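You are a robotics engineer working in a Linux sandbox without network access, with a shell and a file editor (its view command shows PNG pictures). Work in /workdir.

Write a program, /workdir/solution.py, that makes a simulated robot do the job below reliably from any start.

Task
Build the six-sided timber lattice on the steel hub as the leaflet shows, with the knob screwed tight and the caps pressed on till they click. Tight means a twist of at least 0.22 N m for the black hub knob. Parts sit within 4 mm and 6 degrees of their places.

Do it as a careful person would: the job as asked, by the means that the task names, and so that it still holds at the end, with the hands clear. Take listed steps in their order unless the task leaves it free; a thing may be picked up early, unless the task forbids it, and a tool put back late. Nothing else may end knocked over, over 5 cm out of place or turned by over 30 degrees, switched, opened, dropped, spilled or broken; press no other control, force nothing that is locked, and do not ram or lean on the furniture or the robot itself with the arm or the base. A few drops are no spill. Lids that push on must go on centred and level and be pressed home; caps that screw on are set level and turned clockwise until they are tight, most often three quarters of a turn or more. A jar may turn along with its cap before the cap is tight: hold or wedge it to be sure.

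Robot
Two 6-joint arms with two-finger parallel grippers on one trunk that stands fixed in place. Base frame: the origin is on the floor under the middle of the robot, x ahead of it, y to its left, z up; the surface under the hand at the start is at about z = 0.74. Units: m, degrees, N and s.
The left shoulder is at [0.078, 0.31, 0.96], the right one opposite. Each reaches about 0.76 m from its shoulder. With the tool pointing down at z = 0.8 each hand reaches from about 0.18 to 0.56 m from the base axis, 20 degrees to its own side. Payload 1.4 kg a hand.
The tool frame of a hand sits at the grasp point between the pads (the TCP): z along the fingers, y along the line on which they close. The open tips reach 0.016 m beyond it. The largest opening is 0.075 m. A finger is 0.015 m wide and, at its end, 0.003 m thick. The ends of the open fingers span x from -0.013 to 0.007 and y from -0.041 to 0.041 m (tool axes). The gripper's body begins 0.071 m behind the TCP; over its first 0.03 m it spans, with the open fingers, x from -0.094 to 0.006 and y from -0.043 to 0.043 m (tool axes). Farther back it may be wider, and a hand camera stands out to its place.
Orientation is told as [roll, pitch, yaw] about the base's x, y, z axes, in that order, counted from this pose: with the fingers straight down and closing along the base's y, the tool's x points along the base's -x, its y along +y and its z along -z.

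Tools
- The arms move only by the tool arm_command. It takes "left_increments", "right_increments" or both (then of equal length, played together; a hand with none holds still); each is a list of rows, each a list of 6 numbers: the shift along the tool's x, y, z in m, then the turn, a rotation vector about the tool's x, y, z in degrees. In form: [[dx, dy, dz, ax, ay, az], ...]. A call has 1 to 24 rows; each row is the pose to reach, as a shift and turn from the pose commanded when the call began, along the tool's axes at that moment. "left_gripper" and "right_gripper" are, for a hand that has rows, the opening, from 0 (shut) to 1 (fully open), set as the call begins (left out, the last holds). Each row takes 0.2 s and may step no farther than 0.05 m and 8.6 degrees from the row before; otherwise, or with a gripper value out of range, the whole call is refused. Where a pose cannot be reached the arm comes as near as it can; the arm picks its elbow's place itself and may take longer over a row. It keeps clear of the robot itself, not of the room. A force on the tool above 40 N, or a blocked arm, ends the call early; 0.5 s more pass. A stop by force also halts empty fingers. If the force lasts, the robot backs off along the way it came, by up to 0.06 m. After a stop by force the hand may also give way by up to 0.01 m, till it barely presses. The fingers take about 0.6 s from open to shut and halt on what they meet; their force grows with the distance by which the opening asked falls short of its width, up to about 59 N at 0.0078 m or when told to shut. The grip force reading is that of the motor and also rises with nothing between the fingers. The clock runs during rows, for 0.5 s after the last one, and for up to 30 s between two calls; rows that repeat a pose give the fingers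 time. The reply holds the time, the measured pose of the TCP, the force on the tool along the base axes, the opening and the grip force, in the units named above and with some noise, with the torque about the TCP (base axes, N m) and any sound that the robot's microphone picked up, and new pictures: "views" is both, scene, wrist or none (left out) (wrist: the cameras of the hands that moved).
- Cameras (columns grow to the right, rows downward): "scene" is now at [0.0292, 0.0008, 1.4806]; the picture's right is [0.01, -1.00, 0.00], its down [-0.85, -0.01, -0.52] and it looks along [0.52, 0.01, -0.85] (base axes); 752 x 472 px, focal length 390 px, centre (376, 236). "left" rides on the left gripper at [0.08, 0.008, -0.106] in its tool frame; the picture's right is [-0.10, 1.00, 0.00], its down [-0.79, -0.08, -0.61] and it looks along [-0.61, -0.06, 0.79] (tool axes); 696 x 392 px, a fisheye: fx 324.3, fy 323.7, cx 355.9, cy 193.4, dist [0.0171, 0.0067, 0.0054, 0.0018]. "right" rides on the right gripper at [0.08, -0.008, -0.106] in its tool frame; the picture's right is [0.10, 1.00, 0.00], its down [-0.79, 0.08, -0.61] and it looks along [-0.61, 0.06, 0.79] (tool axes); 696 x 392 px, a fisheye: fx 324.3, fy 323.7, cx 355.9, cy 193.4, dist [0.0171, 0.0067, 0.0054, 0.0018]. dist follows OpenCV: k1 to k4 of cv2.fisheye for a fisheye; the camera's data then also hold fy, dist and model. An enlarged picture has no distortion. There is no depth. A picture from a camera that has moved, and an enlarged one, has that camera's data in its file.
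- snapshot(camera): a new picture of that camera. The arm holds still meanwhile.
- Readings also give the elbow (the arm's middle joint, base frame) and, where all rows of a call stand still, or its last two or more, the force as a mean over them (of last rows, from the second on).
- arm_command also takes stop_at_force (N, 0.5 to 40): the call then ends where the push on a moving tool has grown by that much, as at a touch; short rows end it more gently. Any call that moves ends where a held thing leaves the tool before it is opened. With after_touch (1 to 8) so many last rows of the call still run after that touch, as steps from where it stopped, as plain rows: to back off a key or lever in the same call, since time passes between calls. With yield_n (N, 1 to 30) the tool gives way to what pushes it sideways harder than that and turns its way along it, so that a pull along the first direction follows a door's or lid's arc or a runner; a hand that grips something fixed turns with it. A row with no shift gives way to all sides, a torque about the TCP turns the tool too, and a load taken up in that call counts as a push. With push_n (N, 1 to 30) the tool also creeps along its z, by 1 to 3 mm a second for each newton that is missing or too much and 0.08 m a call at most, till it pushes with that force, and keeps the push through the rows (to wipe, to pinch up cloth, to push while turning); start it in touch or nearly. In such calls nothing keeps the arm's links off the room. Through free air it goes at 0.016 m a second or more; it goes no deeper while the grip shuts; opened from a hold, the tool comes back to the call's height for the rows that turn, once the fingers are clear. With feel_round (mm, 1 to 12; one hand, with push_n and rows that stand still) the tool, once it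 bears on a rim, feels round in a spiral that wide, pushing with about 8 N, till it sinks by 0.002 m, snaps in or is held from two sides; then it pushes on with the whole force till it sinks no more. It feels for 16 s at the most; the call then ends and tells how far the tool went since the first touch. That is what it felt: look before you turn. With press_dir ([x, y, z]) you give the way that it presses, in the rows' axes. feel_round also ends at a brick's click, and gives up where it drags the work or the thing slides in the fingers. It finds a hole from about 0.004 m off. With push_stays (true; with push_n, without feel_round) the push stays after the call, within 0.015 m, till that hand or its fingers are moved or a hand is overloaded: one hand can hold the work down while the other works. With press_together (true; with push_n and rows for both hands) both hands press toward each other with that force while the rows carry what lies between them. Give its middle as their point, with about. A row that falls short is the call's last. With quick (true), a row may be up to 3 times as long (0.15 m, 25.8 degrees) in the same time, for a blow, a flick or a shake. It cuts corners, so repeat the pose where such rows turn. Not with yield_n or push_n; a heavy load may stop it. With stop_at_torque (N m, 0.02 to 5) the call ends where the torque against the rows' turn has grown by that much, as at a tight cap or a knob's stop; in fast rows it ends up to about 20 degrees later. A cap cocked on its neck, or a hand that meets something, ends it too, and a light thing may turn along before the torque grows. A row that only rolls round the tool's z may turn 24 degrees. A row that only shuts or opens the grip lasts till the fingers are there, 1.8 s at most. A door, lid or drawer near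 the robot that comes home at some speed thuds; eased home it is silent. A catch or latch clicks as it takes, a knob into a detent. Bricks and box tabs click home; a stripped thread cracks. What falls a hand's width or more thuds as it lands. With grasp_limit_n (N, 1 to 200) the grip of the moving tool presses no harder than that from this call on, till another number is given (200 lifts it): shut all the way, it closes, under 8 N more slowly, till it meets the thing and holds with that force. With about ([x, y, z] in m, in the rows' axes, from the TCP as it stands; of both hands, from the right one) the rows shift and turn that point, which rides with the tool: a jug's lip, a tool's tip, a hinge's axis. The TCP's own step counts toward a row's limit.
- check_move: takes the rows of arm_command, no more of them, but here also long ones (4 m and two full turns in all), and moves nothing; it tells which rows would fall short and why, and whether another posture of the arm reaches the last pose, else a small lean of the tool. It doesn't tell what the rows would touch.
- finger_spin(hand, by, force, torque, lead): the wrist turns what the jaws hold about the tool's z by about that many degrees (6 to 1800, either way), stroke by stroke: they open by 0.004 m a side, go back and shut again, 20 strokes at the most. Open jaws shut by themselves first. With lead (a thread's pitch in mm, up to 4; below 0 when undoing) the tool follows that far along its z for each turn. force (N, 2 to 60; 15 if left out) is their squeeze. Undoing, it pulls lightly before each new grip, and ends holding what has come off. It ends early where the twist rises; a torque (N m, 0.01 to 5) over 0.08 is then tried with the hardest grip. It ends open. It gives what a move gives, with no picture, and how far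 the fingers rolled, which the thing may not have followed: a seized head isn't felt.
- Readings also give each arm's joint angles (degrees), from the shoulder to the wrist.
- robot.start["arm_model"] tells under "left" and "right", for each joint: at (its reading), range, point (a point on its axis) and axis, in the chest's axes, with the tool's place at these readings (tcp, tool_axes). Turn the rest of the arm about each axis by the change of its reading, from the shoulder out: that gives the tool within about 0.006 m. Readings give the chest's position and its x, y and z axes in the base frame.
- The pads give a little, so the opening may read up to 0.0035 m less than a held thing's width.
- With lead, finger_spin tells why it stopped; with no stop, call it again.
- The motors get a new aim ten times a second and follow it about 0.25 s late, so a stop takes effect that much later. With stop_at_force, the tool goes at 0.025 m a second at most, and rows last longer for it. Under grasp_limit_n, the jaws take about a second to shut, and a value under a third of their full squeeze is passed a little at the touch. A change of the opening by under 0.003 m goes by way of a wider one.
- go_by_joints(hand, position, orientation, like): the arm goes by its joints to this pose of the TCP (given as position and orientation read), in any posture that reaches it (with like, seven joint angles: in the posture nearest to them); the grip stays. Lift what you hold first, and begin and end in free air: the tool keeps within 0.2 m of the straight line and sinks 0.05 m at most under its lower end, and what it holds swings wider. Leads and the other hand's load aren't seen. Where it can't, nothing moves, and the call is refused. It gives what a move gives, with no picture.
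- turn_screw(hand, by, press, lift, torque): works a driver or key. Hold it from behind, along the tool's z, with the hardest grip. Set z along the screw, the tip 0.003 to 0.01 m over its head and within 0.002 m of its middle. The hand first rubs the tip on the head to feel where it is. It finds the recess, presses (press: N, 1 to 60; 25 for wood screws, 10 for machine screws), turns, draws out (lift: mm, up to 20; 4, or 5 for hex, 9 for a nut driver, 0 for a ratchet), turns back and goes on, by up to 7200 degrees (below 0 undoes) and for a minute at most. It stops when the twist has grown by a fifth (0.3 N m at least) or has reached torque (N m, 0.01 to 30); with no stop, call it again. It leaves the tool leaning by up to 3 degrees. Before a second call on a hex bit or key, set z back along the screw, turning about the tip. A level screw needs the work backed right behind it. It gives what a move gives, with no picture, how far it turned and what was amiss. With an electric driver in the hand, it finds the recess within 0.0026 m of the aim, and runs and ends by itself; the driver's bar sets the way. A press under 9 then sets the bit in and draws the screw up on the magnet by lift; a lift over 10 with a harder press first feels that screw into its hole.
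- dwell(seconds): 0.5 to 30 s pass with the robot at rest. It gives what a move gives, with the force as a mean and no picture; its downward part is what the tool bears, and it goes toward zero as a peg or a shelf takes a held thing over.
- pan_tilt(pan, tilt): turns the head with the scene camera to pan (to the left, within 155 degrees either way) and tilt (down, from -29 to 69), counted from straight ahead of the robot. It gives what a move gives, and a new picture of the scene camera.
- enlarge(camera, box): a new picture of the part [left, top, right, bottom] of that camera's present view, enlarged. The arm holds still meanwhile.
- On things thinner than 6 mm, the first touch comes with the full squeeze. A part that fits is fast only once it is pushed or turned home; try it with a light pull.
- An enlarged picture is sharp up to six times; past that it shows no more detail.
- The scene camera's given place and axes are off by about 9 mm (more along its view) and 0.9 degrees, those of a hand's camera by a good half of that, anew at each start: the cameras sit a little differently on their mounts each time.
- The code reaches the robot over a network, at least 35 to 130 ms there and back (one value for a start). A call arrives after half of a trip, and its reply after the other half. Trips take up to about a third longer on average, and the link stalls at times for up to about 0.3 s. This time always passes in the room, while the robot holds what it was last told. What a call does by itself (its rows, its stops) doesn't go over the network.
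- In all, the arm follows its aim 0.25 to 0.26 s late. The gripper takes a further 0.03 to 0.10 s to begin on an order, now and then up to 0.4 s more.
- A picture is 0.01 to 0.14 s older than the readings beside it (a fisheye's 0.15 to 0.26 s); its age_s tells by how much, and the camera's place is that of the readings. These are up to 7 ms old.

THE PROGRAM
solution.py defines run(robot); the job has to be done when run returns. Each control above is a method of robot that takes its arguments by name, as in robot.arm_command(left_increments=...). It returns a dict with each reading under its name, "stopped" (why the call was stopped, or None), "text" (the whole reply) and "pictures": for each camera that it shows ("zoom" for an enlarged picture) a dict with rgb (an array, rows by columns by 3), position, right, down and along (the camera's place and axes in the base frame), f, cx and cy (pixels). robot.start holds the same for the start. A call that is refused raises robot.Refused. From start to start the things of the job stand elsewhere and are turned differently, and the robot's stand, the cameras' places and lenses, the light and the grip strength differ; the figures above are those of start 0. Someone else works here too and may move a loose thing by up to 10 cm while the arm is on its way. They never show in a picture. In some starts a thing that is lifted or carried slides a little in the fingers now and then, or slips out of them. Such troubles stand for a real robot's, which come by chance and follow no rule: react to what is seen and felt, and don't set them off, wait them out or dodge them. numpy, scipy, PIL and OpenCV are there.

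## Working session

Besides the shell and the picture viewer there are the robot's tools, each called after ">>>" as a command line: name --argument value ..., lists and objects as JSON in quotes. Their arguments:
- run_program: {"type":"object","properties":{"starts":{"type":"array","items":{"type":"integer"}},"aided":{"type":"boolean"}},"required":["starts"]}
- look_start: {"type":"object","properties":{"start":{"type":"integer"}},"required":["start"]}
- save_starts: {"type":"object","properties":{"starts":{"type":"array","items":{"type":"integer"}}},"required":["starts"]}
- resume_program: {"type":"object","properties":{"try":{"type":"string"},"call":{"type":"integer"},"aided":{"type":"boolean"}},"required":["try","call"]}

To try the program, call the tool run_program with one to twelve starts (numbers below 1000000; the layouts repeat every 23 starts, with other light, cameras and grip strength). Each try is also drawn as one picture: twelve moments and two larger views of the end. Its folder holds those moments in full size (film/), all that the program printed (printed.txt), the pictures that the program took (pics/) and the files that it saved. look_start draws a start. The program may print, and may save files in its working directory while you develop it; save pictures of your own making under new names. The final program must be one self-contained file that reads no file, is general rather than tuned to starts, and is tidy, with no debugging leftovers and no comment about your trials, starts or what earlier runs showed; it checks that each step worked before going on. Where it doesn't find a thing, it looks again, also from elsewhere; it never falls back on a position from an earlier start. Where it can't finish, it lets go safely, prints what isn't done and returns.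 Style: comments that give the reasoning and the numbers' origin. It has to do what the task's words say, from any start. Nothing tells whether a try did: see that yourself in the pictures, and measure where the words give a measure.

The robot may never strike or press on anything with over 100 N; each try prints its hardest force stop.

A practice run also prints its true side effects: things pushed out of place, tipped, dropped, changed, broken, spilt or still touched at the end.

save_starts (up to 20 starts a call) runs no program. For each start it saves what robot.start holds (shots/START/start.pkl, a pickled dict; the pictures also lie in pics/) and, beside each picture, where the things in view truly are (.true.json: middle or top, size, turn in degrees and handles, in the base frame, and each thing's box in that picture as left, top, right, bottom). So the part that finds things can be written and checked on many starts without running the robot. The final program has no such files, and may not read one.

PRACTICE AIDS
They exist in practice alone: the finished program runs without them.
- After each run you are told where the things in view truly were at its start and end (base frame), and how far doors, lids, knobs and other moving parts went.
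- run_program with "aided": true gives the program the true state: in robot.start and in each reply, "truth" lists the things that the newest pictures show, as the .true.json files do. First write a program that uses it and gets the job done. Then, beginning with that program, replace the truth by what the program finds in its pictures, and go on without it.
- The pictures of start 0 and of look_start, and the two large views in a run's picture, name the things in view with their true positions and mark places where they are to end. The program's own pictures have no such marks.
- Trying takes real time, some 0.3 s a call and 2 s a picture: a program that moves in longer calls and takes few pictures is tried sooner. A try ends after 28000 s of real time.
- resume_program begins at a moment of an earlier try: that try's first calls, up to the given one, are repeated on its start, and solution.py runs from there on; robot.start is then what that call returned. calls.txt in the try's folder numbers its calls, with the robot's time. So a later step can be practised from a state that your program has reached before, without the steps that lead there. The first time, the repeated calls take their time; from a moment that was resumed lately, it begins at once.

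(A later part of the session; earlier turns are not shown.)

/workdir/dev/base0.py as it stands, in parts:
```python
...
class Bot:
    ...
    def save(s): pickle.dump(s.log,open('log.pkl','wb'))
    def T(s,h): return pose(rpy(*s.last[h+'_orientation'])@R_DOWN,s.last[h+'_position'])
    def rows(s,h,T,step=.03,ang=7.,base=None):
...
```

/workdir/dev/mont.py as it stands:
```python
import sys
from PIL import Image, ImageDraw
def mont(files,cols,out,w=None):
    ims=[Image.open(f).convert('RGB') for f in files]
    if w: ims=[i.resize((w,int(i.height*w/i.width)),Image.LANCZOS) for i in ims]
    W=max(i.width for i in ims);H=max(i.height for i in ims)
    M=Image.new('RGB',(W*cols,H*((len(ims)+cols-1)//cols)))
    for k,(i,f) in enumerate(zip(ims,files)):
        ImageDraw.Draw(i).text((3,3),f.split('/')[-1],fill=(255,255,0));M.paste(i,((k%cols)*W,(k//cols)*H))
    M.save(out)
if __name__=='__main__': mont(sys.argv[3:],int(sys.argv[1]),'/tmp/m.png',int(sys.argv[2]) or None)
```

View /tmp/m.png

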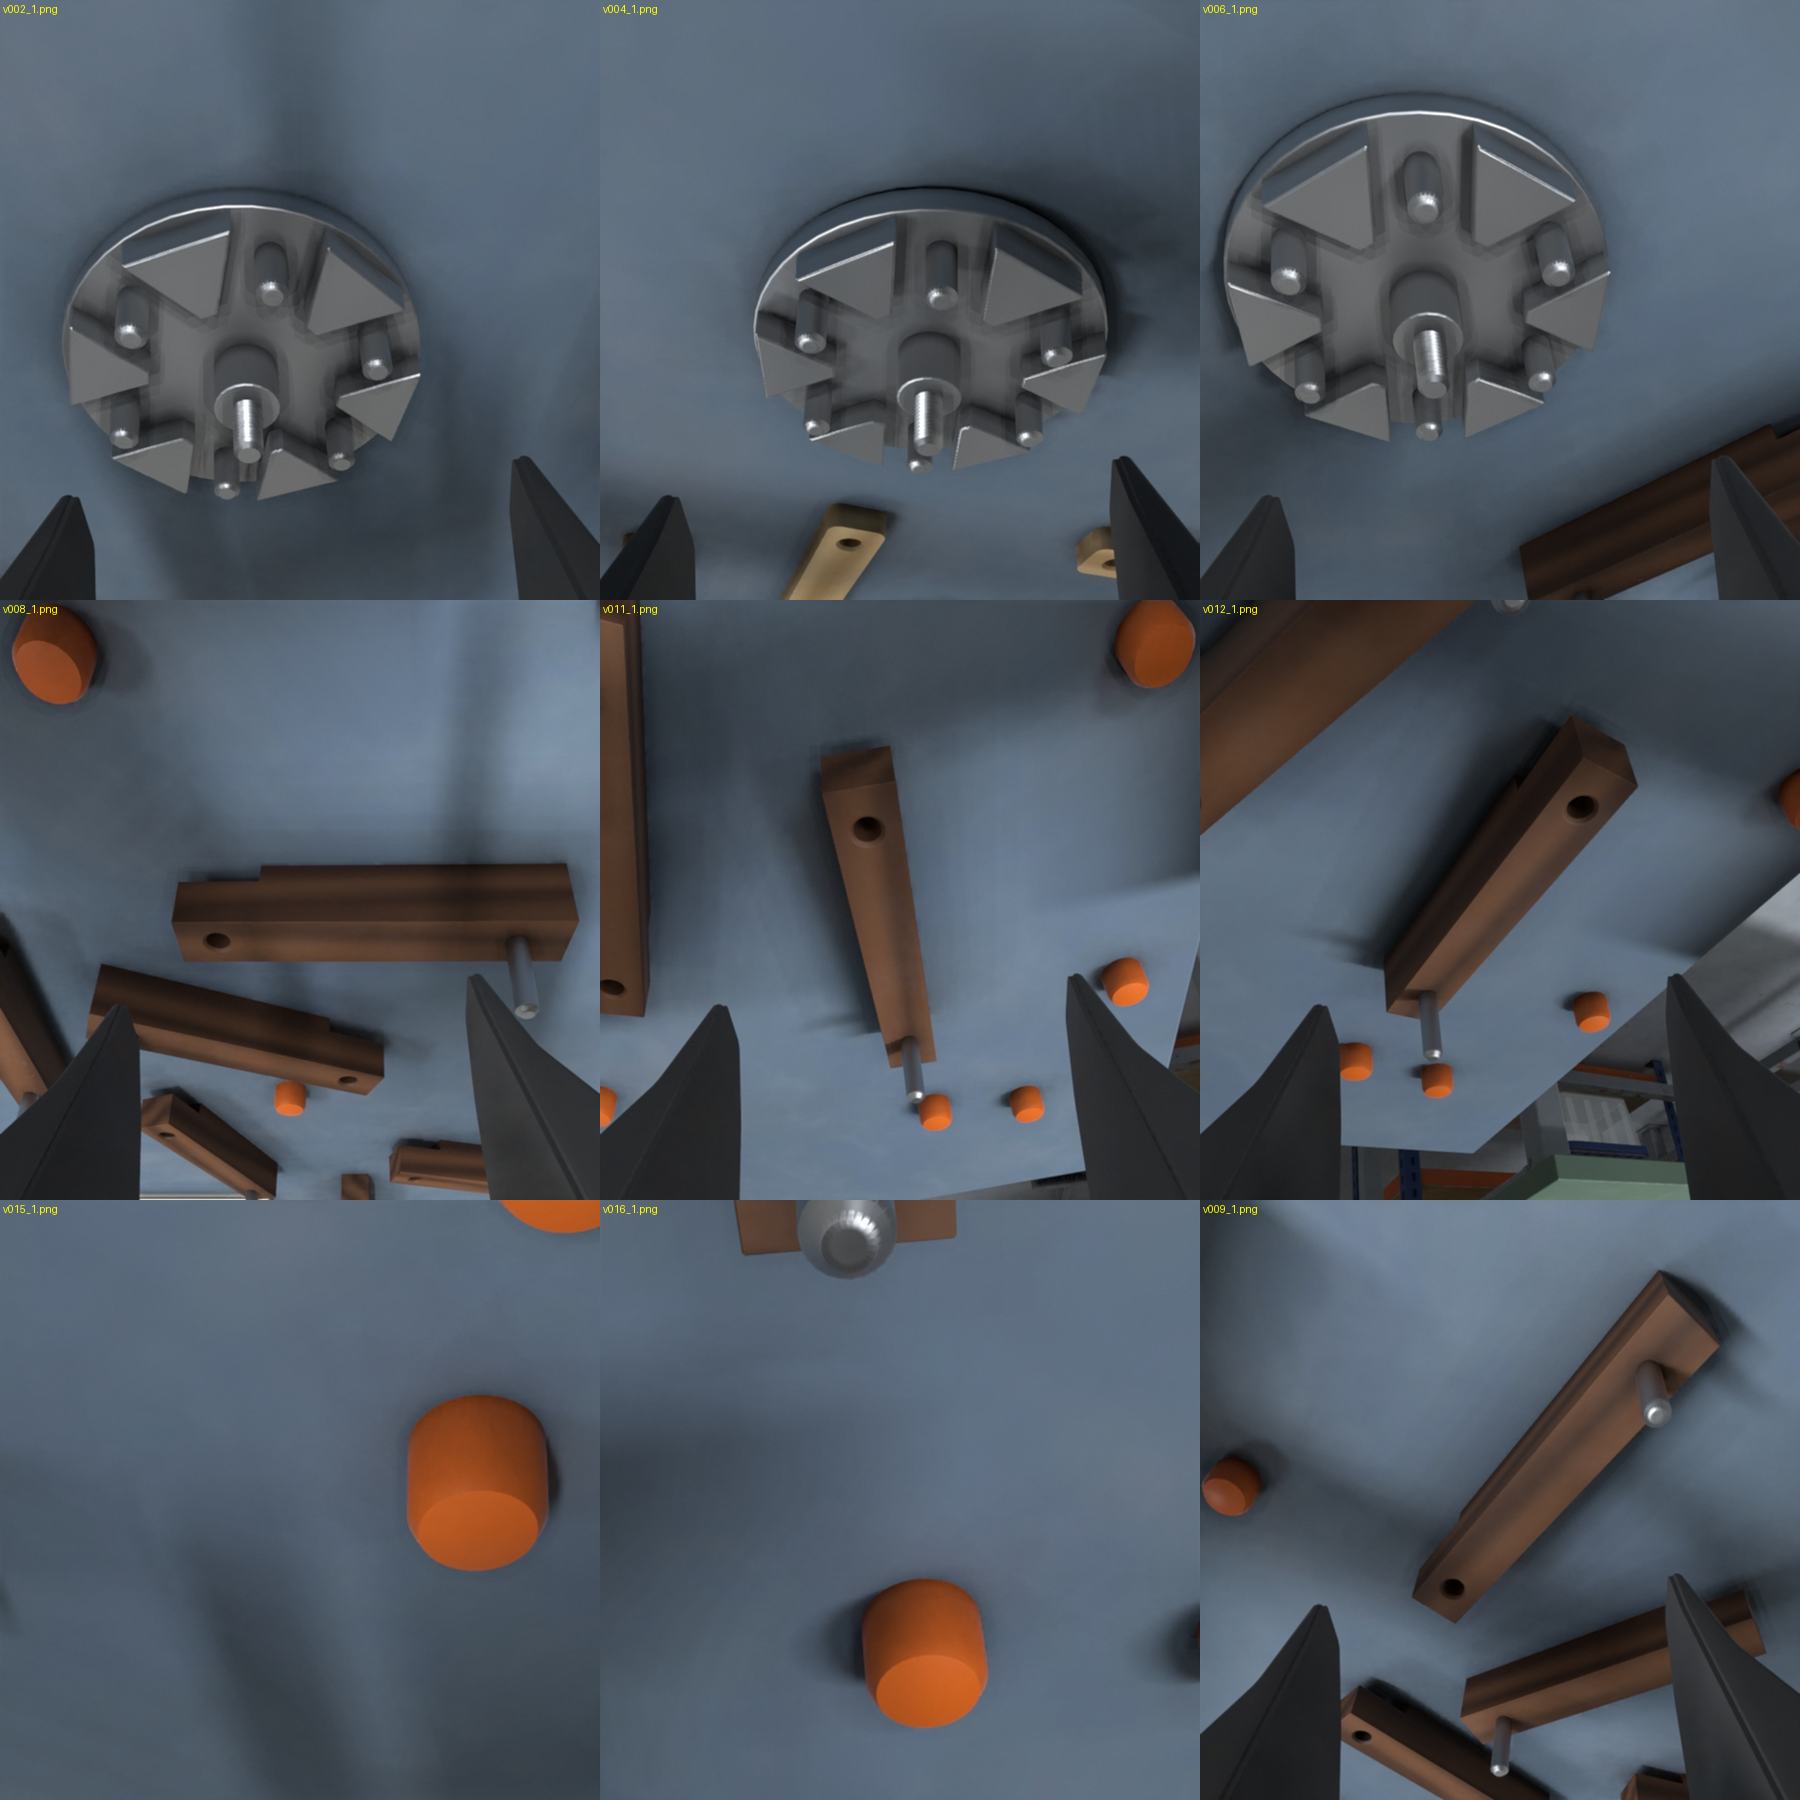

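```bash
cd /workdir; P=runs/005_start1; python3 dev/mont.py 3 520 $P/v03[36]_1.png $P/v03[89]_1.png $P/v04[01]_1.png $P/v05[89]_1.png $P/v061_1.png
```

```text
(no output)
```

View /tmp/m.png

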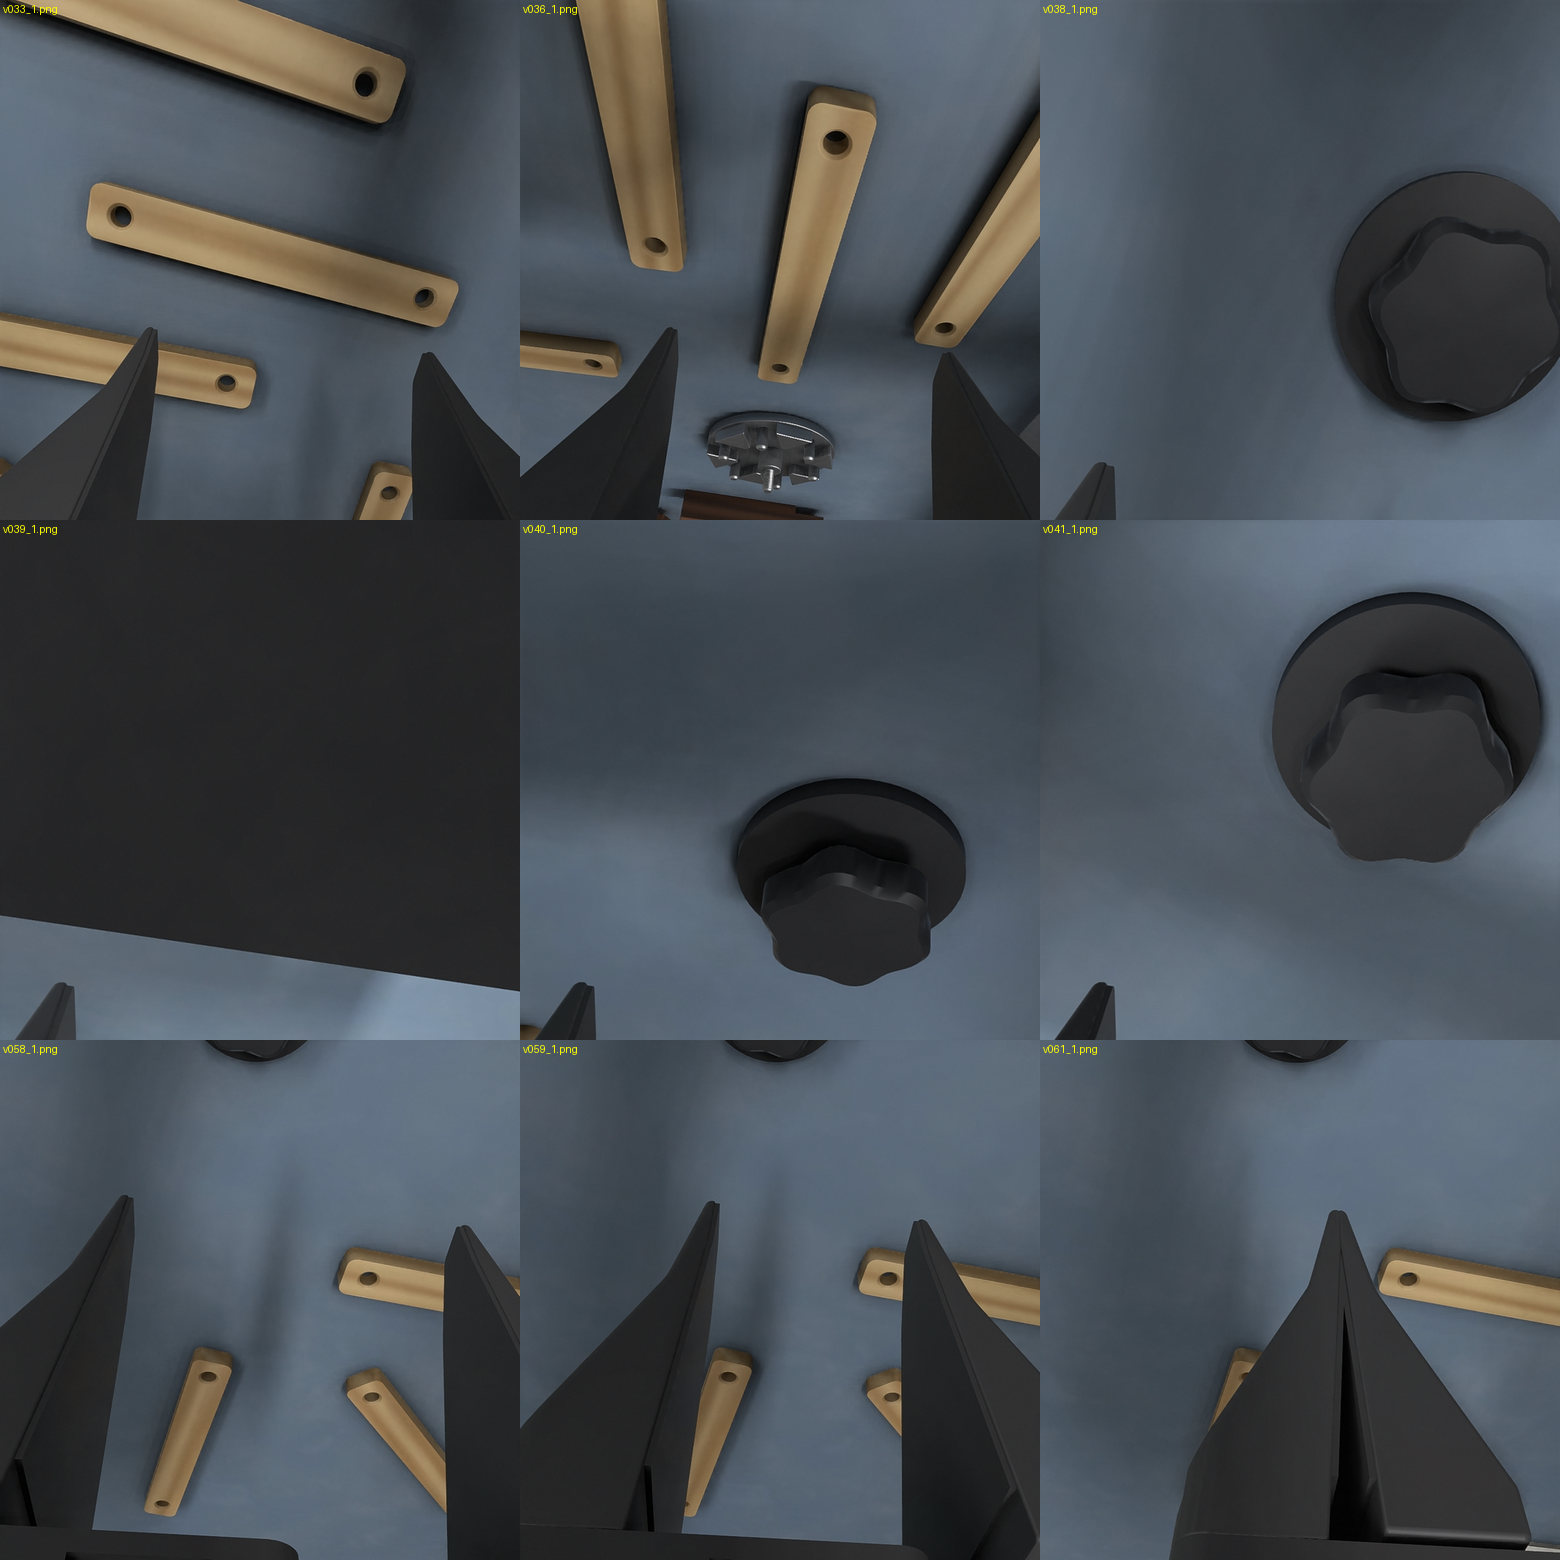

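```bash
cd /workdir/dev && cat > p10_geom.py <<'EOF'
# ----------------------------------------------------------------------------
# Poses
# ----------------------------------------------------------------------------

UP = np.array([0.0, 0.0, 1.0])
FINGERS_DOWN = np.diag([-1.0, 1.0, -1.0])   # the tool's axes at roll = pitch = yaw = 0
MM, DEG = 1e-3, np.pi / 180


def pose(rotation=None, position=(0, 0, 0)):
    result = np.eye(4)
    if rotation is not None:
        result[:3, :3] = rotation
    result[:3, 3] = position
    return result


def inverse(T):
    return pose(T[:3, :3].T, -T[:3, :3].T @ T[:3, 3])


def apply(T, points):
    return np.asarray(points, float) @ T[:3, :3].T + T[:3, 3]


def turn(vector):
    return cv2.Rodrigues(np.asarray(vector, float))[0]


def turn_vector(rotation):
    return Rotation.from_matrix(rotation).as_rotvec()


def flat(x, y, yaw=0.0, z=0.0):
    """A level pose."""
    return pose(turn(UP * yaw), (x, y, z))


def shift(x=0.0, y=0.0, z=0.0):
    return pose(None, (x, y, z))


def heading(T):
    return np.arctan2(T[1, 0], T[0, 0])


def lean_of(T):
    return np.arccos(np.clip(abs(T[2, 2]), 0, 1))


def wrap(angle, period=2 * np.pi):
    return (angle + period / 2) % period - period / 2


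def unit(v):
    v = np.asarray(v, float)
    return v / np.maximum(np.linalg.norm(v, axis=-1, keepdims=True), 1e-12)


def norm(v):
    return float(np.linalg.norm(v))


def nudge(T, step):
    """T shifted by step[:3] and turned about its own origin by step[3:] (outer axes)."""
    return pose(turn(step[3:]) @ T[:3, :3], T[:3, 3] + step[:3])


def difference(T, origin):
    """The step that nudges origin to T."""
    return np.r_[T[:3, 3] - origin[:3, 3], turn_vector(T[:3, :3] @ origin[:3, :3].T)]


def skew(v):
    return np.array([[0, -v[2], v[1]], [v[2], 0, -v[0]], [-v[1], v[0], 0]])


# ----------------------------------------------------------------------------
# Shapes: the edges that a camera can see, and the solids that hide them
# ----------------------------------------------------------------------------

class Shape:
    """Sample points along a part's edges, each with its tangent and its two faces."""

    SPACING = 2 * MM

    def __init__(self):
        self.samples = []    # rows: point, tangent, normal, normal, weight
        self.rods = []       # upright cylinders, whose outline depends on the view
        self.solids = []     # convex bodies, as planes

    def line(self, a, b, one, other, weight=1.0, count=None):
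        a, b = np.array(a, float), np.array(b, float)
        count = count or max(1, round(norm(b - a) / self.SPACING))
        for part in (np.arange(count) + 0.75) / (count + 0.5):
            self.samples.append(np.r_[a + part * (b - a), unit(b - a), one, other, weight])

    def ring(self, x, y, radius, z, one, other, weight=1.0, count=20, arc=(0, 2 * np.pi)):
        """A level circle; the faces' normals are given as (outward, upward)."""
        for angle in arc[0] + (np.arange(count) + 0.5) / count * (arc[1] - arc[0]):
            out = np.array([np.cos(angle), np.sin(angle), 0])
            self.samples.append(np.r_[np.array([x, y, z]) + radius * out, np.cross(UP, out),
                                      unit(one[0] * out + one[1] * UP),
                                      unit(other[0] * out + other[1] * UP), weight])

    def solid(self, corners, bottom, top):
        """An upright convex prism; corners run counter-clockwise."""
        corners = np.array(corners, float)
        along = unit(np.roll(corners, -1, 0) - corners)
        out = np.c_[along[:, 1], -along[:, 0]]
        sides = np.c_[out, np.zeros(len(out)), (out * corners).sum(1)]
        self.solids.append(np.vstack([sides, [0, 0, 1, top], [0, 0, -1, -bottom]]))

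    def block(self, x0, x1, half, bottom, top):
        self.solid([(x0, -half), (x1, -half), (x1, half), (x0, half)], bottom, top)

    def rod(self, x, y, radius, bottom, top, weight=1.0, count=6):
        angles = np.arange(12) * np.pi / 6
        self.solid(np.c_[x + radius * np.cos(angles), y + radius * np.sin(angles)], bottom, top)
        for part in (np.arange(count) + 0.75) / (count + 0.5):
            self.rods.append([x, y, bottom + part * (top - bottom), radius, weight])

    def pin(self, x, y, radius, bottom, top, chamfer, weight=1.0, count=6):
        """A rod with a chamfered end."""
        self.rod(x, y, radius, bottom, top - chamfer, weight, count)
        self.ring(x, y, radius, top - chamfer, (1, 0), (1, 1), weight, 16)
        self.ring(x, y, radius - chamfer, top, (1, 1), (0, 1), weight / 2, 10)

    def hole(self, x, radius, mouth, top, sink):
        """A countersunk hole in a top face."""
        self.ring(x, 0, mouth, top, (0, 1), (0, 1), 0.7, 24)
        self.ring(x, 0, radius, top - sink, (-1, 0.9), (-1, 0.9), 1.0, 24)

    def done(self):
        self.samples = np.array(self.samples).reshape(-1, 13)
        self.rods = np.array(self.rods).reshape(-1, 5)
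        return self

    def edges(self, eye):
        """Points, tangents, outward directions (zero inside the outline), weights and
        whether they face the eye, all in the part's own frame."""
        point, tangent, one, other, weight = np.split(self.samples, [3, 6, 9, 12], axis=1)
        sight = unit(eye - point)
        a, b = (one * sight).sum(1), (other * sight).sum(1)
        # Beside a face that is seen edge-on there are two edges in one place.
        facing = np.maximum(a, b) > 0.12
        outward = (one + other) * (np.minimum(a, b) < 0)[:, None]
        toward = eye[:2] - self.rods[:, :2]
        distance = np.maximum(np.linalg.norm(toward, axis=1), 1e-6)
        spread = np.arccos(np.clip(self.rods[:, 3] / distance, 0, 1))
        angle = np.tile(np.arctan2(toward[:, 1], toward[:, 0]), 2) + np.r_[spread, -spread]
        side = np.c_[np.cos(angle), np.sin(angle), 0 * angle]
        rods = np.tile(self.rods, (2, 1))
        return (np.vstack([point, rods[:, :3] + side * rods[:, 3:4]]),
                np.vstack([tangent, 0 * side + UP]), np.vstack([outward, side]),
                np.r_[weight[:, 0], rods[:, 4]], np.r_[facing, np.tile(distance > 0.02, 2)])

    def hides(self, eye, points, grow):
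        """Which of these points (own frame) lie behind the part, grown by that much."""
        hidden = np.zeros(len(points), bool)
        sight = eye - points
        length = np.linalg.norm(sight, axis=1)
        for planes in self.solids:
            rate = sight @ planes[:, :3].T
            room = planes[:, 3] + grow - points @ planes[:, :3].T
            limit = room / np.where(np.abs(rate) < 1e-12, 1e-12, rate)
            enter = np.where(rate < -1e-12, limit, -np.inf).max(1)
            leave = np.where(rate >= -1e-12, limit, np.inf).min(1)
            # The first 4 mm don't count: they lie in the point's own countersink or seat.
            hidden |= np.minimum(leave, 1) > np.maximum(enter, 4 * MM / length)
        return hidden
EOF
cat > p12_view.py <<'EOF'
# ----------------------------------------------------------------------------
# Pictures
# ----------------------------------------------------------------------------

class Picture:
    """A picture with its lens; the pose is the one that the robot reports."""

    def __init__(self, data):
        self.rgb = np.ascontiguousarray(data["rgb"])
        self.height, self.width = self.rgb.shape[:2]
        self.focal = np.array([data["f"], data.get("fy", data["f"])])
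        self.dist = np.array(data["dist"]) if data.get("model") == "fisheye" else None
        # The centre is told from the picture's corner, and pixels are indexed by their middles.
        self.centre = np.array([data["cx"], data["cy"]]) - 0.5
        u, _, vt = np.linalg.svd(np.c_[data["right"], data["down"], data["along"]])
        self.pose = pose(u @ vt, data["position"])
        self.colour = cv2.GaussianBlur(self.rgb.astype(np.float32), (0, 0), 0.8)

    def bend(self, angle):
        return angle * (1 + sum(k * angle ** (2 * i + 2) for i, k in enumerate(self.dist)))

    def project(self, points):
        """Pixels of points given in the camera's frame."""
        if self.dist is None:
            plane = points[..., :2] / np.maximum(points[..., 2:], 1e-3)
        else:
            off = np.maximum(np.linalg.norm(points[..., :2], axis=-1, keepdims=True), 1e-9)
            plane = points[..., :2] / off * self.bend(np.arctan2(off, points[..., 2:]))
        return plane * self.focal + self.centre

    def rays(self, pixels):
        plane = (np.asarray(pixels, float) - self.centre) / self.focal
        if self.dist is None:
            return unit(np.concatenate([plane, np.ones_like(plane[..., :1])], -1))
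        bent = np.maximum(np.linalg.norm(plane, axis=-1, keepdims=True), 1e-9)
        angle = bent.copy()
        for _ in range(8):
            angle -= 0.9 * (self.bend(angle) - bent)
        return np.concatenate([plane / bent * np.sin(angle), np.cos(angle)], -1)

    def inside(self, pixels, margin=3):
        good = ((pixels >= margin) & (pixels < np.array([self.width, self.height]) - margin)).all(-1)
        if self.dist is not None:   # the fisheye's corners are black from about 1.1 focal lengths
            good &= np.linalg.norm((pixels - self.centre) / self.focal, axis=-1) < 1.06
        return good

    def sample(self, pixels, image=None):
        pixels = np.asarray(pixels, np.float32)
        return cv2.remap(self.colour if image is None else image, pixels[..., 0], pixels[..., 1],
                         cv2.INTER_LINEAR, borderMode=cv2.BORDER_REPLICATE)


class Outline:
    """The visible edge points of one part in one picture."""

    def __init__(self, picture, camera, shape, place, others=(), limit=400):
        self.picture = picture
        to_camera = inverse(camera) @ place
        eye = inverse(to_camera)[:3, 3]
        point, tangent, outward, weight, good = shape.edges(eye)
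        seen = apply(to_camera, point)
        good &= (seen[:, 2] > 0.02) & picture.inside(picture.project(seen))
        index = np.flatnonzero(good)
        index = index[~shape.hides(eye, point[index], -0.3 * MM)]
        for other, where in others:
            to_other = inverse(where) @ place
            index = index[~other.hides(apply(to_other, eye), apply(to_other, point[index]), 0.7 * MM)]
        pixel = picture.project(seen[index])
        along = picture.project(apply(to_camera, point[index] + MM * tangent[index])) - pixel
        scale = picture.focal[0] * MM / np.linalg.norm(seen[index], axis=1)
        # An edge that points at the camera has no direction in the picture, and samples
        # that lie within 2.5 pixels of each other tell the same.
        keep = np.flatnonzero(np.linalg.norm(along, axis=1) > 0.25 * scale)
        keep = keep[np.sort(np.unique(np.round(pixel[keep] / 2.5), axis=0, return_index=True)[1])]
        if len(keep) > limit:
            keep = keep[np.linspace(0, len(keep) - 1, limit).astype(int)]
        self.index = index[keep]
        self.point, self.weight = point[self.index], weight[self.index]
        self.pixel, self.scale = pixel[keep], scale[keep]
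        normal = unit(along[keep]) @ np.array([[0.0, 1.0], [-1.0, 0.0]])
        out = picture.project(apply(to_camera, self.point + MM * outward[self.index])) - self.pixel
        out = (out * normal).sum(1)
        self.normal = normal * np.where(out < 0, -1, 1)[:, None]
        self.rim = np.abs(out) > 1e-6

    def __len__(self):
        return len(self.point)

    def contrast(self, reach, warm):
        """Across each point, -reach to reach pixels: how steep the picture is, and how much
        (0 to 1) that looks like this edge."""
        steps = np.arange(-reach - 2, reach + 3)
        along = self.normal @ np.array([[0.0, 1.0], [-1.0, 0.0]])
        across = self.pixel[:, None] + steps[:, None] * self.normal[:, None]
        colour = sum(self.picture.sample(across + k * along[:, None]) for k in (-1.2, 0, 1.2)) / 3
        grey, warmth = colour.mean(2), colour[..., 0] - colour[..., 2]
        steep = np.hypot(grey[:, 3:-1] - grey[:, 1:-3], 0.7 * (warmth[:, 3:-1] - warmth[:, 1:-3]))
        strength = steep / (0.08 * grey[:, 2:-2] + 2.5)
        if warm:
            # Wood and the caps are redder than all that lies round them, in shadow too.
            tint = warmth / (grey + 12)
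            drop = np.clip((tint[:, :-4] - tint[:, 4:]) / 0.15, -0.7, 2)
            strength = strength * np.where(self.rim[:, None], 0.7 + drop, 1)
        return steep, strength / (1 + strength)

    def match(self, reach, warm):
        """Find for each point the edge that it most likely is, to a fraction of a pixel."""
        steep, likeness = self.contrast(reach + 1, warm)
        before, here, after = steep[:, :-2], steep[:, 1:-1], steep[:, 2:]
        steps = np.arange(-reach, reach + 1)
        likeness = likeness[:, 1:-1] * ((here >= before) & (here > after))
        best = (likeness * np.exp(-0.8 * (steps / reach) ** 2)).argmax(1)
        pick = np.arange(len(self)), best
        curve = np.minimum(before[pick] - 2 * here[pick] + after[pick], -1e-6)
        offset = steps[best] + np.clip(0.5 * (before[pick] - after[pick]) / curve, -0.5, 0.5)
        self.target = self.pixel + offset[:, None] * self.normal
        self.trust = np.clip((likeness[pick] - 0.2) / 0.4, 0, 1)

    def misfit(self, camera, place):
        """Each point's distance from its edge in pixels, and its change with a nudge of place."""
        arm = self.point @ place[:3, :3].T
        seen = (arm + place[:3, 3] - camera[:3, 3]) @ camera[:3, :3]
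        pixel = self.picture.project(seen)
        moved = self.picture.project(seen[:, None] + 1e-5 * camera[:3, :3])
        rate = ((moved - pixel[:, None]) * self.normal[:, None]).sum(2) / 1e-5
        return rate, np.c_[rate, np.cross(arm, rate)], pixel
EOF
cat > p00_head.py <<'EOF'
import itertools

import cv2
import numpy as np
from scipy.spatial.transform import Rotation

EOF
cat > shapes_fit.py <<'EOF'
DIM=dict(hub_r=.05,hub_t=.008,wedge_z=.016,slot=.0115,wedge_in=.026,wedge_out=.0455,peg_at=.036,peg_r=.004,peg_z=.024,peg_c=.0015,boss_r=.009,boss_z=.026,stud_r=.004,stud_z=.041,
 sp_l=.071,sp_w=.011,sp_h=.028,step_x=-.039,step_z=.008,hole_x=-.055,hole_r=.0045,hole_m=.0057,hole_s=.0012,pin_x=.059,pin_r=.0037,pin_z=.0595,pin_c=.0015,
 la_l=.0865,la_w=.012,la_h=.011,la_c=.005,la_x=.0745,la_r=.0043,la_m=.0058,la_s=.0015,
 cap_r=.0095,cap_z=.016,cap_s=.0135,cap_t=.008, kn_r=.029,kn_t=.004)
X,Y=np.eye(3)[:2]
def hub_shape(d):
    s=Shape()
    s.rod(0,0,d['hub_r'],0,d['hub_t'],count=2)
    s.ring(0,0,d['hub_r'],d['hub_t'],(1,0),(0,1),1,120)
    s.rod(0,0,d['boss_r'],d['hub_t'],d['boss_z'],.7);s.ring(0,0,d['boss_r'],d['boss_z'],(1,0),(0,1),1,28)
    s.pin(0,0,d['stud_r'],d['boss_z'],d['stud_z'],.0006)
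    for k in range(6):
        a=k*np.pi/3
        s.pin(d['peg_at']*np.cos(a),d['peg_at']*np.sin(a),d['peg_r'],d['hub_t']+.004,d['peg_z'],d['peg_c'],.7,4)
        w=lambda r:(r*.5-d['slot'])/np.cos(np.pi/6)
        c=np.array([[d['wedge_in'],-w(d['wedge_in']),0],[d['wedge_out'],-w(d['wedge_out']),0],[d['wedge_out'],w(d['wedge_out']),0],[d['wedge_in'],w(d['wedge_in']),0]])@turn(UP*(a+np.pi/6)).T
        s.solid(c[:,:2],d['hub_t'],d['wedge_z'])
        for i,n in zip(range(4),(10,12,10,1)):
            A,B=c[i],c[(i+1)%4]
            s.line(A+UP*d['wedge_z'],B+UP*d['wedge_z'],UP,unit(np.cross(B-A,UP)),1,n)
    return s.done()
def spoke_shape(d):
    s=Shape();L,W,H=d['sp_l'],d['sp_w'],d['sp_h'];sx,sz=d['step_x'],d['step_z']
    s.block(-L,L,W,sz,H);s.block(sx,L,W,0,sz)
    for y in(-1,1):
        s.line((-L,y*W,H),(L,y*W,H),UP,y*Y,1,60)
        s.line((sx,y*W,0),(L,y*W,0),-UP,y*Y,.5,40)
        s.line((-L,y*W,sz),(sx,y*W,sz),-UP,y*Y,.5,12)
        s.line((sx,y*W,0),(sx,y*W,sz),-X,y*Y,.5,3)
        for x,z in((-1,sz),(1,0)): s.line((x*L,y*W,z),(x*L,y*W,H),x*X,y*Y,1,10)
    for x,z in((-1,sz),(1,0)):
        s.line((x*L,-W,H),(x*L,W,H),UP,x*X,1,10);s.line((x*L,-W,z),(x*L,W,z),-UP,x*X,.5,10)
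    s.hole(d['hole_x'],d['hole_r'],d['hole_m'],H,d['hole_s'])
    s.pin(d['pin_x'],0,d['pin_r'],H,d['pin_z'],d['pin_c'],1,12)
    return s.done()
def lath_shape(d):
    s=Shape();L,W,H,C=d['la_l'],d['la_w'],d['la_h'],d['la_c']
    s.block(-L+C/3,L-C/3,W,0,H)
    for z,up,w in((H,1,1),(0,-1,.5)):
        for e in(-1,1):
            s.line((C-L,e*W,z),(L-C,e*W,z),up*UP,e*Y,w,60);s.line((e*L,C-W,z),(e*L,W-C,z),up*UP,e*X,w,7)
        for k,(x,y) in enumerate(((1,1),(-1,1),(-1,-1),(1,-1))):
            s.ring(x*(L-C),y*(W-C),C,z,(1,0),(0,up),w,4,(k*np.pi/2,(k+1)*np.pi/2))
    for e in(-1,1): s.hole(e*d['la_x'],d['la_r'],d['la_m'],H,d['la_s'])
    return s.done()
def cap_shape(d):
    s=Shape();r=d['cap_r']
    s.rod(0,0,r,0,d['cap_s']);s.ring(0,0,r,0,(1,0),(0,-1),.6,36)
    s.ring(0,0,r,d['cap_s'],(1,0),(1,.6),.7,36);s.ring(0,0,d['cap_t'],d['cap_z'],(1,.6),(0,1),1,36)
    return s.done()
def knob_shape(d):
    s=Shape();r=d['kn_r']
    s.rod(0,0,r,0,d['kn_t'],count=1);s.ring(0,0,r,0,(1,0),(0,-1),.6,80);s.ring(0,0,r,d['kn_t'],(1,0),(0,1),1,80)
    a=np.arange(12)*np.pi/6;s.solid(.024*np.c_[np.cos(a),np.sin(a)],0,.025)
    return s.done()
MAKE=dict(hub=hub_shape,spoke=spoke_shape,lath=lath_shape,cap=cap_shape,knob=knob_shape)
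EOF
cat > off.py <<'EOF'
import pickle,sys,json,os
D=os.path.dirname(os.path.abspath(__file__))
for f in('p00_head','p10_geom','p12_view','shapes_fit'): exec(open(f'{D}/{f}.py').read())
np.set_printoptions(precision=4,suppress=True,linewidth=170)
def load(run):
    shots=pickle.load(open(f'{run}/shots.pkl','rb'))
    for k,s in enumerate(shots):
        s['pics']=[Picture(dict(c,rgb=cv2.imread(f'{run}/v{k:03d}_{i}.png')[...,::-1])) for i,c in enumerate(s['cams'])]
    return shots
def tcp(last,h): return pose(Rotation.from_euler('xyz',last[h+'_orientation'],degrees=True).as_matrix()@FINGERS_DOWN,last[h+'_position'])
def draw(pic,outs,scale=1):
    im=cv2.resize(pic.rgb[...,::-1],None,fx=scale,fy=scale,interpolation=cv2.INTER_CUBIC)
    for o in outs:
        for p in o.pixel: cv2.circle(im,tuple(np.round(((p+.5)*scale-.5)*16).astype(int)),12,(0,255,0),-1,cv2.LINE_AA,4)
    return im
def tile(ims,cols,out='/tmp/m.png',w=None):
    if w: ims=[cv2.resize(i,(w,i.shape[0]*w//i.shape[1]),interpolation=cv2.INTER_AREA) for i in ims]
    H=max(i.shape[0] for i in ims);W=max(i.shape[1] for i in ims)
    M=np.zeros((H*((len(ims)+cols-1)//cols),W*cols,3),np.uint8)
    for k,i in enumerate(ims): M[k//cols*H:k//cols*H+i.shape[0],k%cols*W:k%cols*W+i.shape[1]]=i
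    cv2.imwrite(out,M)
EOF
cat > /tmp/a.py <<'EOF'
exec(open('/workdir/dev/off.py').read().replace('__file__',"'/workdir/dev/off.py'"))
S=load('/workdir/runs/005_start1')
tr=json.load(open('/workdir/shots/1/pics/000_scene.true.json'))['things']
SH={k:f(DIM) for k,f in MAKE.items()}
objs=[([k for k in SH if k in t['name']][0],flat(*t['centre'][:2],np.radians(t['yaw']),.74)) for t in tr]
ims=[]
for k,i in((0,0),(1,0),(2,1),(8,1),(33,0),(33,1)):
    p=S[k]['pics'][i];ims.append(draw(p,[Outline(p,p.pose,SH[n],T) for n,T in objs]))
tile(ims,2,w=700)
for k in(1,5,20,35,50):
    s=S[k];print(s['h']);print(inverse(tcp(s['last'],s['h']))@s['pics'][0].pose)
EOF
python3 /tmp/a.py
```

```text
left
[[-0.0956 -0.7873 -0.6091  0.0791]
 [ 0.9954 -0.0759 -0.0582  0.0082]
 [-0.0004 -0.6118  0.791  -0.1069]
 [ 0.      0.      0.      1.    ]]
left
[[-0.0961 -0.7866 -0.61    0.079 ]
 [ 0.9954 -0.0752 -0.0598  0.0082]
 [ 0.0011 -0.6129  0.7901 -0.1068]
 [ 0.      0.      0.      1.    ]]
left
[[-0.0952 -0.7764 -0.623   0.0782]
 [ 0.9955 -0.0761 -0.0573  0.0086]
 [-0.0029 -0.6257  0.7801 -0.1153]
 [ 0.      0.      0.      1.    ]]
right
[[ 0.0992 -0.7874 -0.6083  0.0791]
 [ 0.9951  0.0794  0.0594 -0.0068]
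 [ 0.0015 -0.6112  0.7914 -0.1059]
 [ 0.      0.      0.      1.    ]]
right
[[ 0.1014 -0.7863 -0.6094  0.0795]
 [ 0.9948  0.0807  0.0613 -0.0067]
 [ 0.001  -0.6125  0.7905 -0.1054]
 [ 0.      0.      0.      1.    ]]
```

View /tmp/m.png

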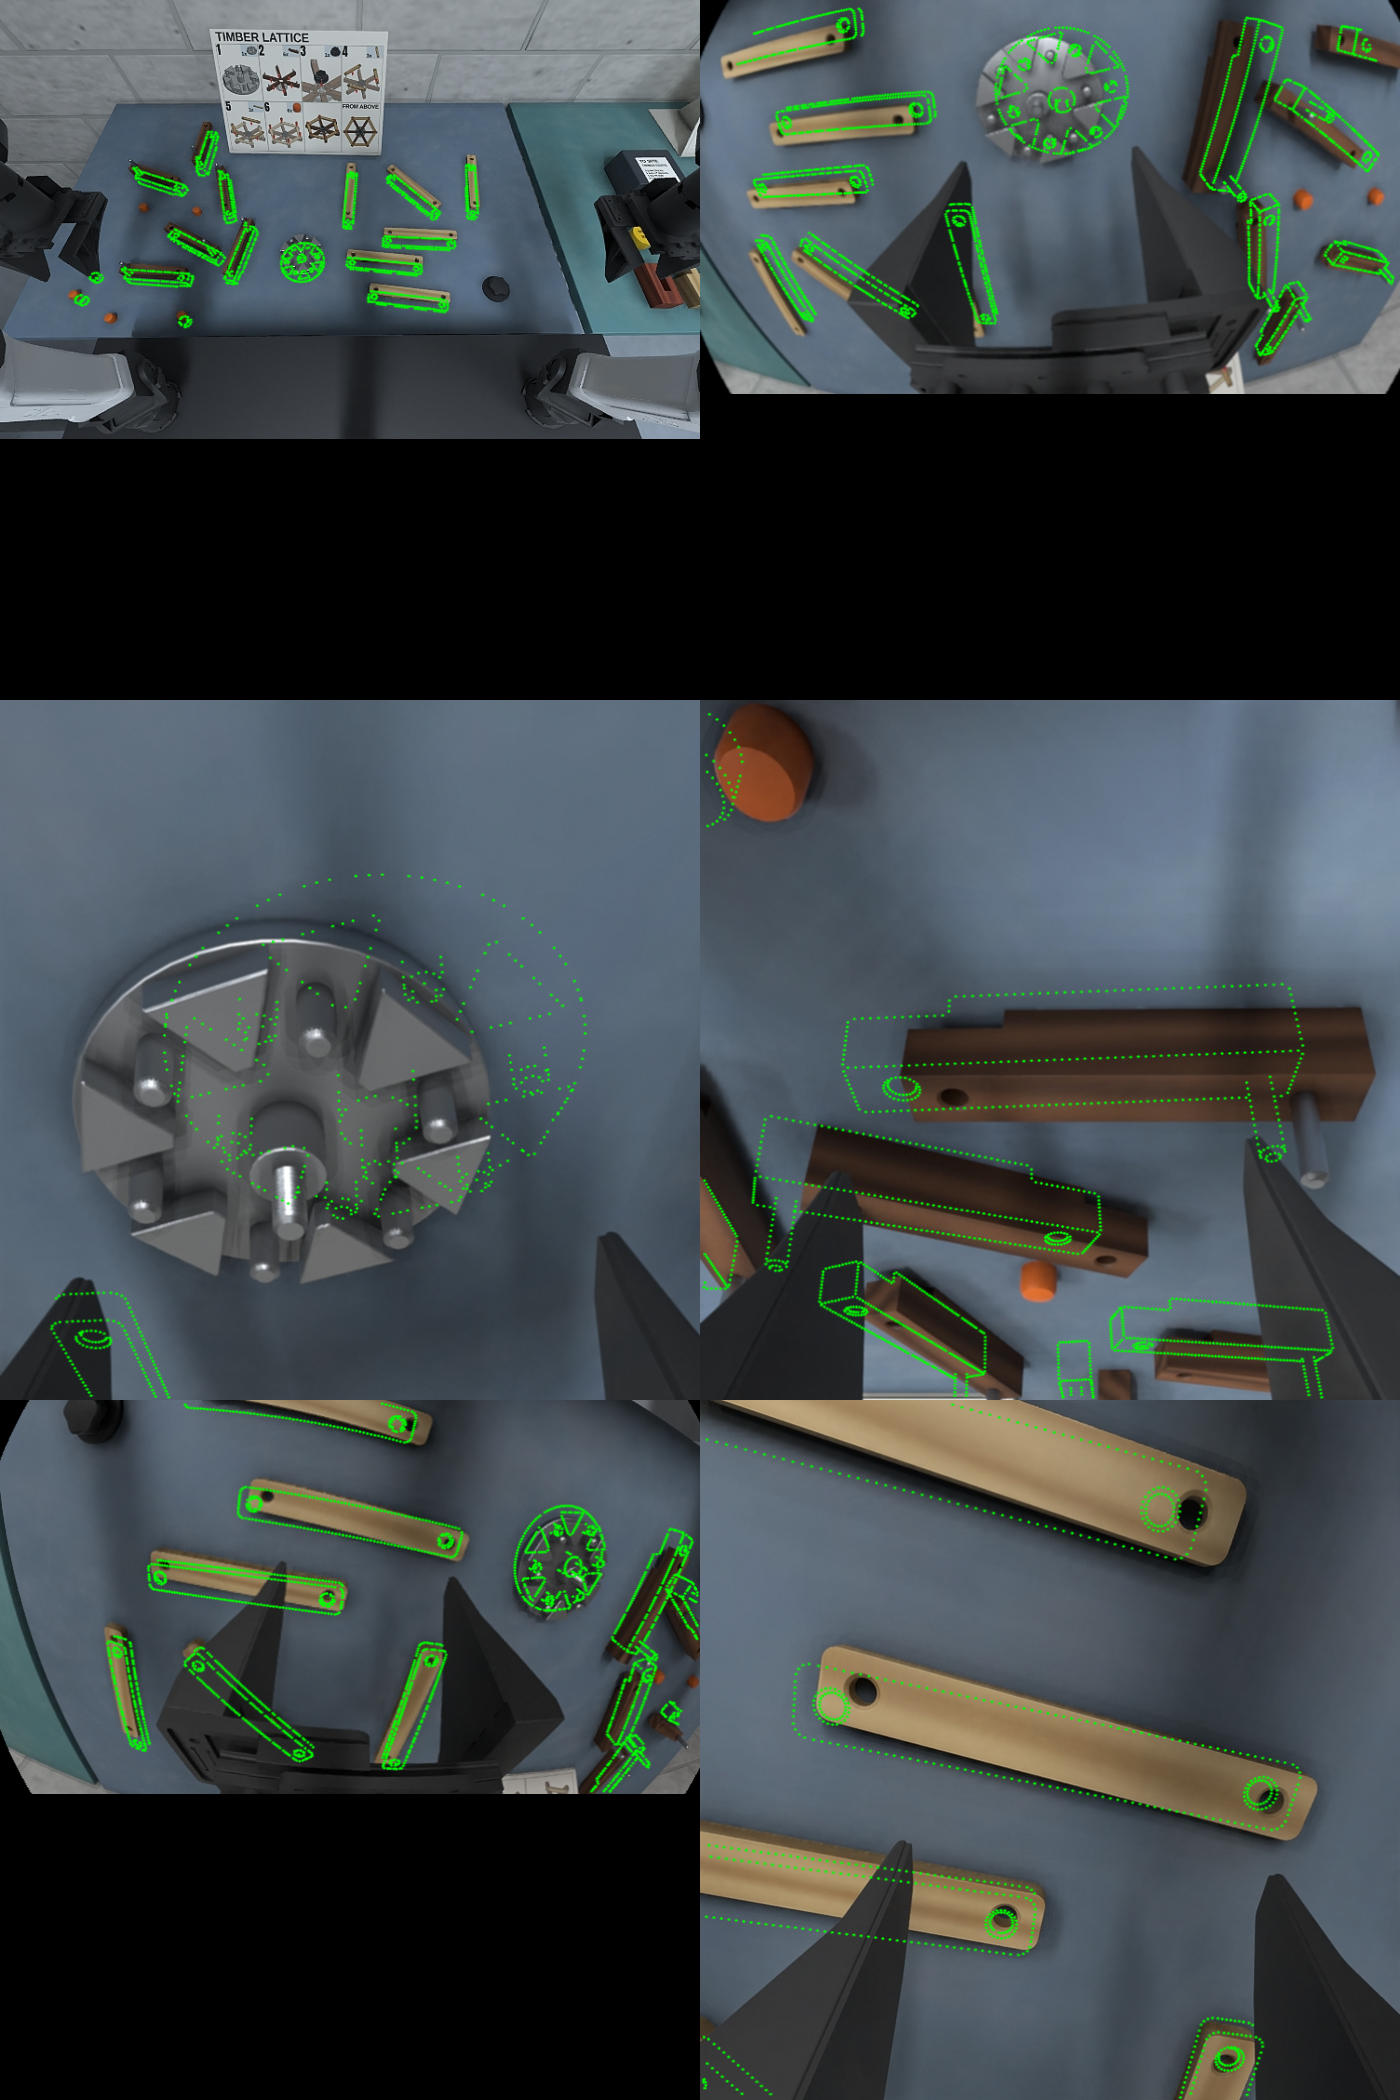

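```bash
cat > /tmp/a.py <<'EOF'
exec(open('/workdir/dev/off.py').read().replace('__file__',"'/workdir/dev/off.py'"))
S=load('/workdir/runs/005_start1')
ims=[]
for k in(58,61):
    im=S[k]['pics'][0].rgb[120:392,130:580,::-1];im=(255*(im/255.)**.6).astype(np.uint8)
    im=cv2.resize(im,None,fx=3,fy=3,interpolation=cv2.INTER_CUBIC)
    for x in range(140,580,20): cv2.line(im,((x-130)*3+1,0),((x-130)*3+1,816),(0,255,0) if x%100==0 else (0,120,120),1);cv2.putText(im,str(x),((x-130)*3,12),0,.4,(0,0,255))
    for y in range(120,392,20): cv2.line(im,(0,(y-120)*3+1),(1350,(y-120)*3+1),(0,255,0) if y%100==0 else (0,120,120),1);cv2.putText(im,str(y),(0,(y-120)*3),0,.4,(0,0,255))
    ims.append(im)
tile(ims,1)
print([S[k]['last']['right_opening'] for k in range(58,62)])
print(S[58]['cams'])
EOF
python3 /tmp/a.py
```

```text
[0.0751, 0.0447, 0.023, 0.0]
[{'position': array([ 0.2213, -0.31  ,  1.0078]), 'right': array([-0.1007,  0.9949, -0.0069]), 'down': array([0.7918, 0.0843, 0.605 ]), 'along': array([ 0.6025,  0.0555, -0.7963]), 'f': 324.3, 'cx': 355.9, 'cy': 193.4, 'fy': 323.7, 'dist': array([0.0171, 0.0067, 0.0054, 0.0018]), 'model': 'fisheye', 'age_s': 0.217}, {'position': array([ 0.2213, -0.31  ,  1.0078]), 'right': array([-0.1007,  0.9949, -0.0069]), 'down': array([0.7918, 0.0843, 0.605 ]), 'along': array([ 0.6025,  0.0555, -0.7963]), 'f': 845.7, 'cx': 366.8, 'cy': 295.4, 'age_s': 0.214}]
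```

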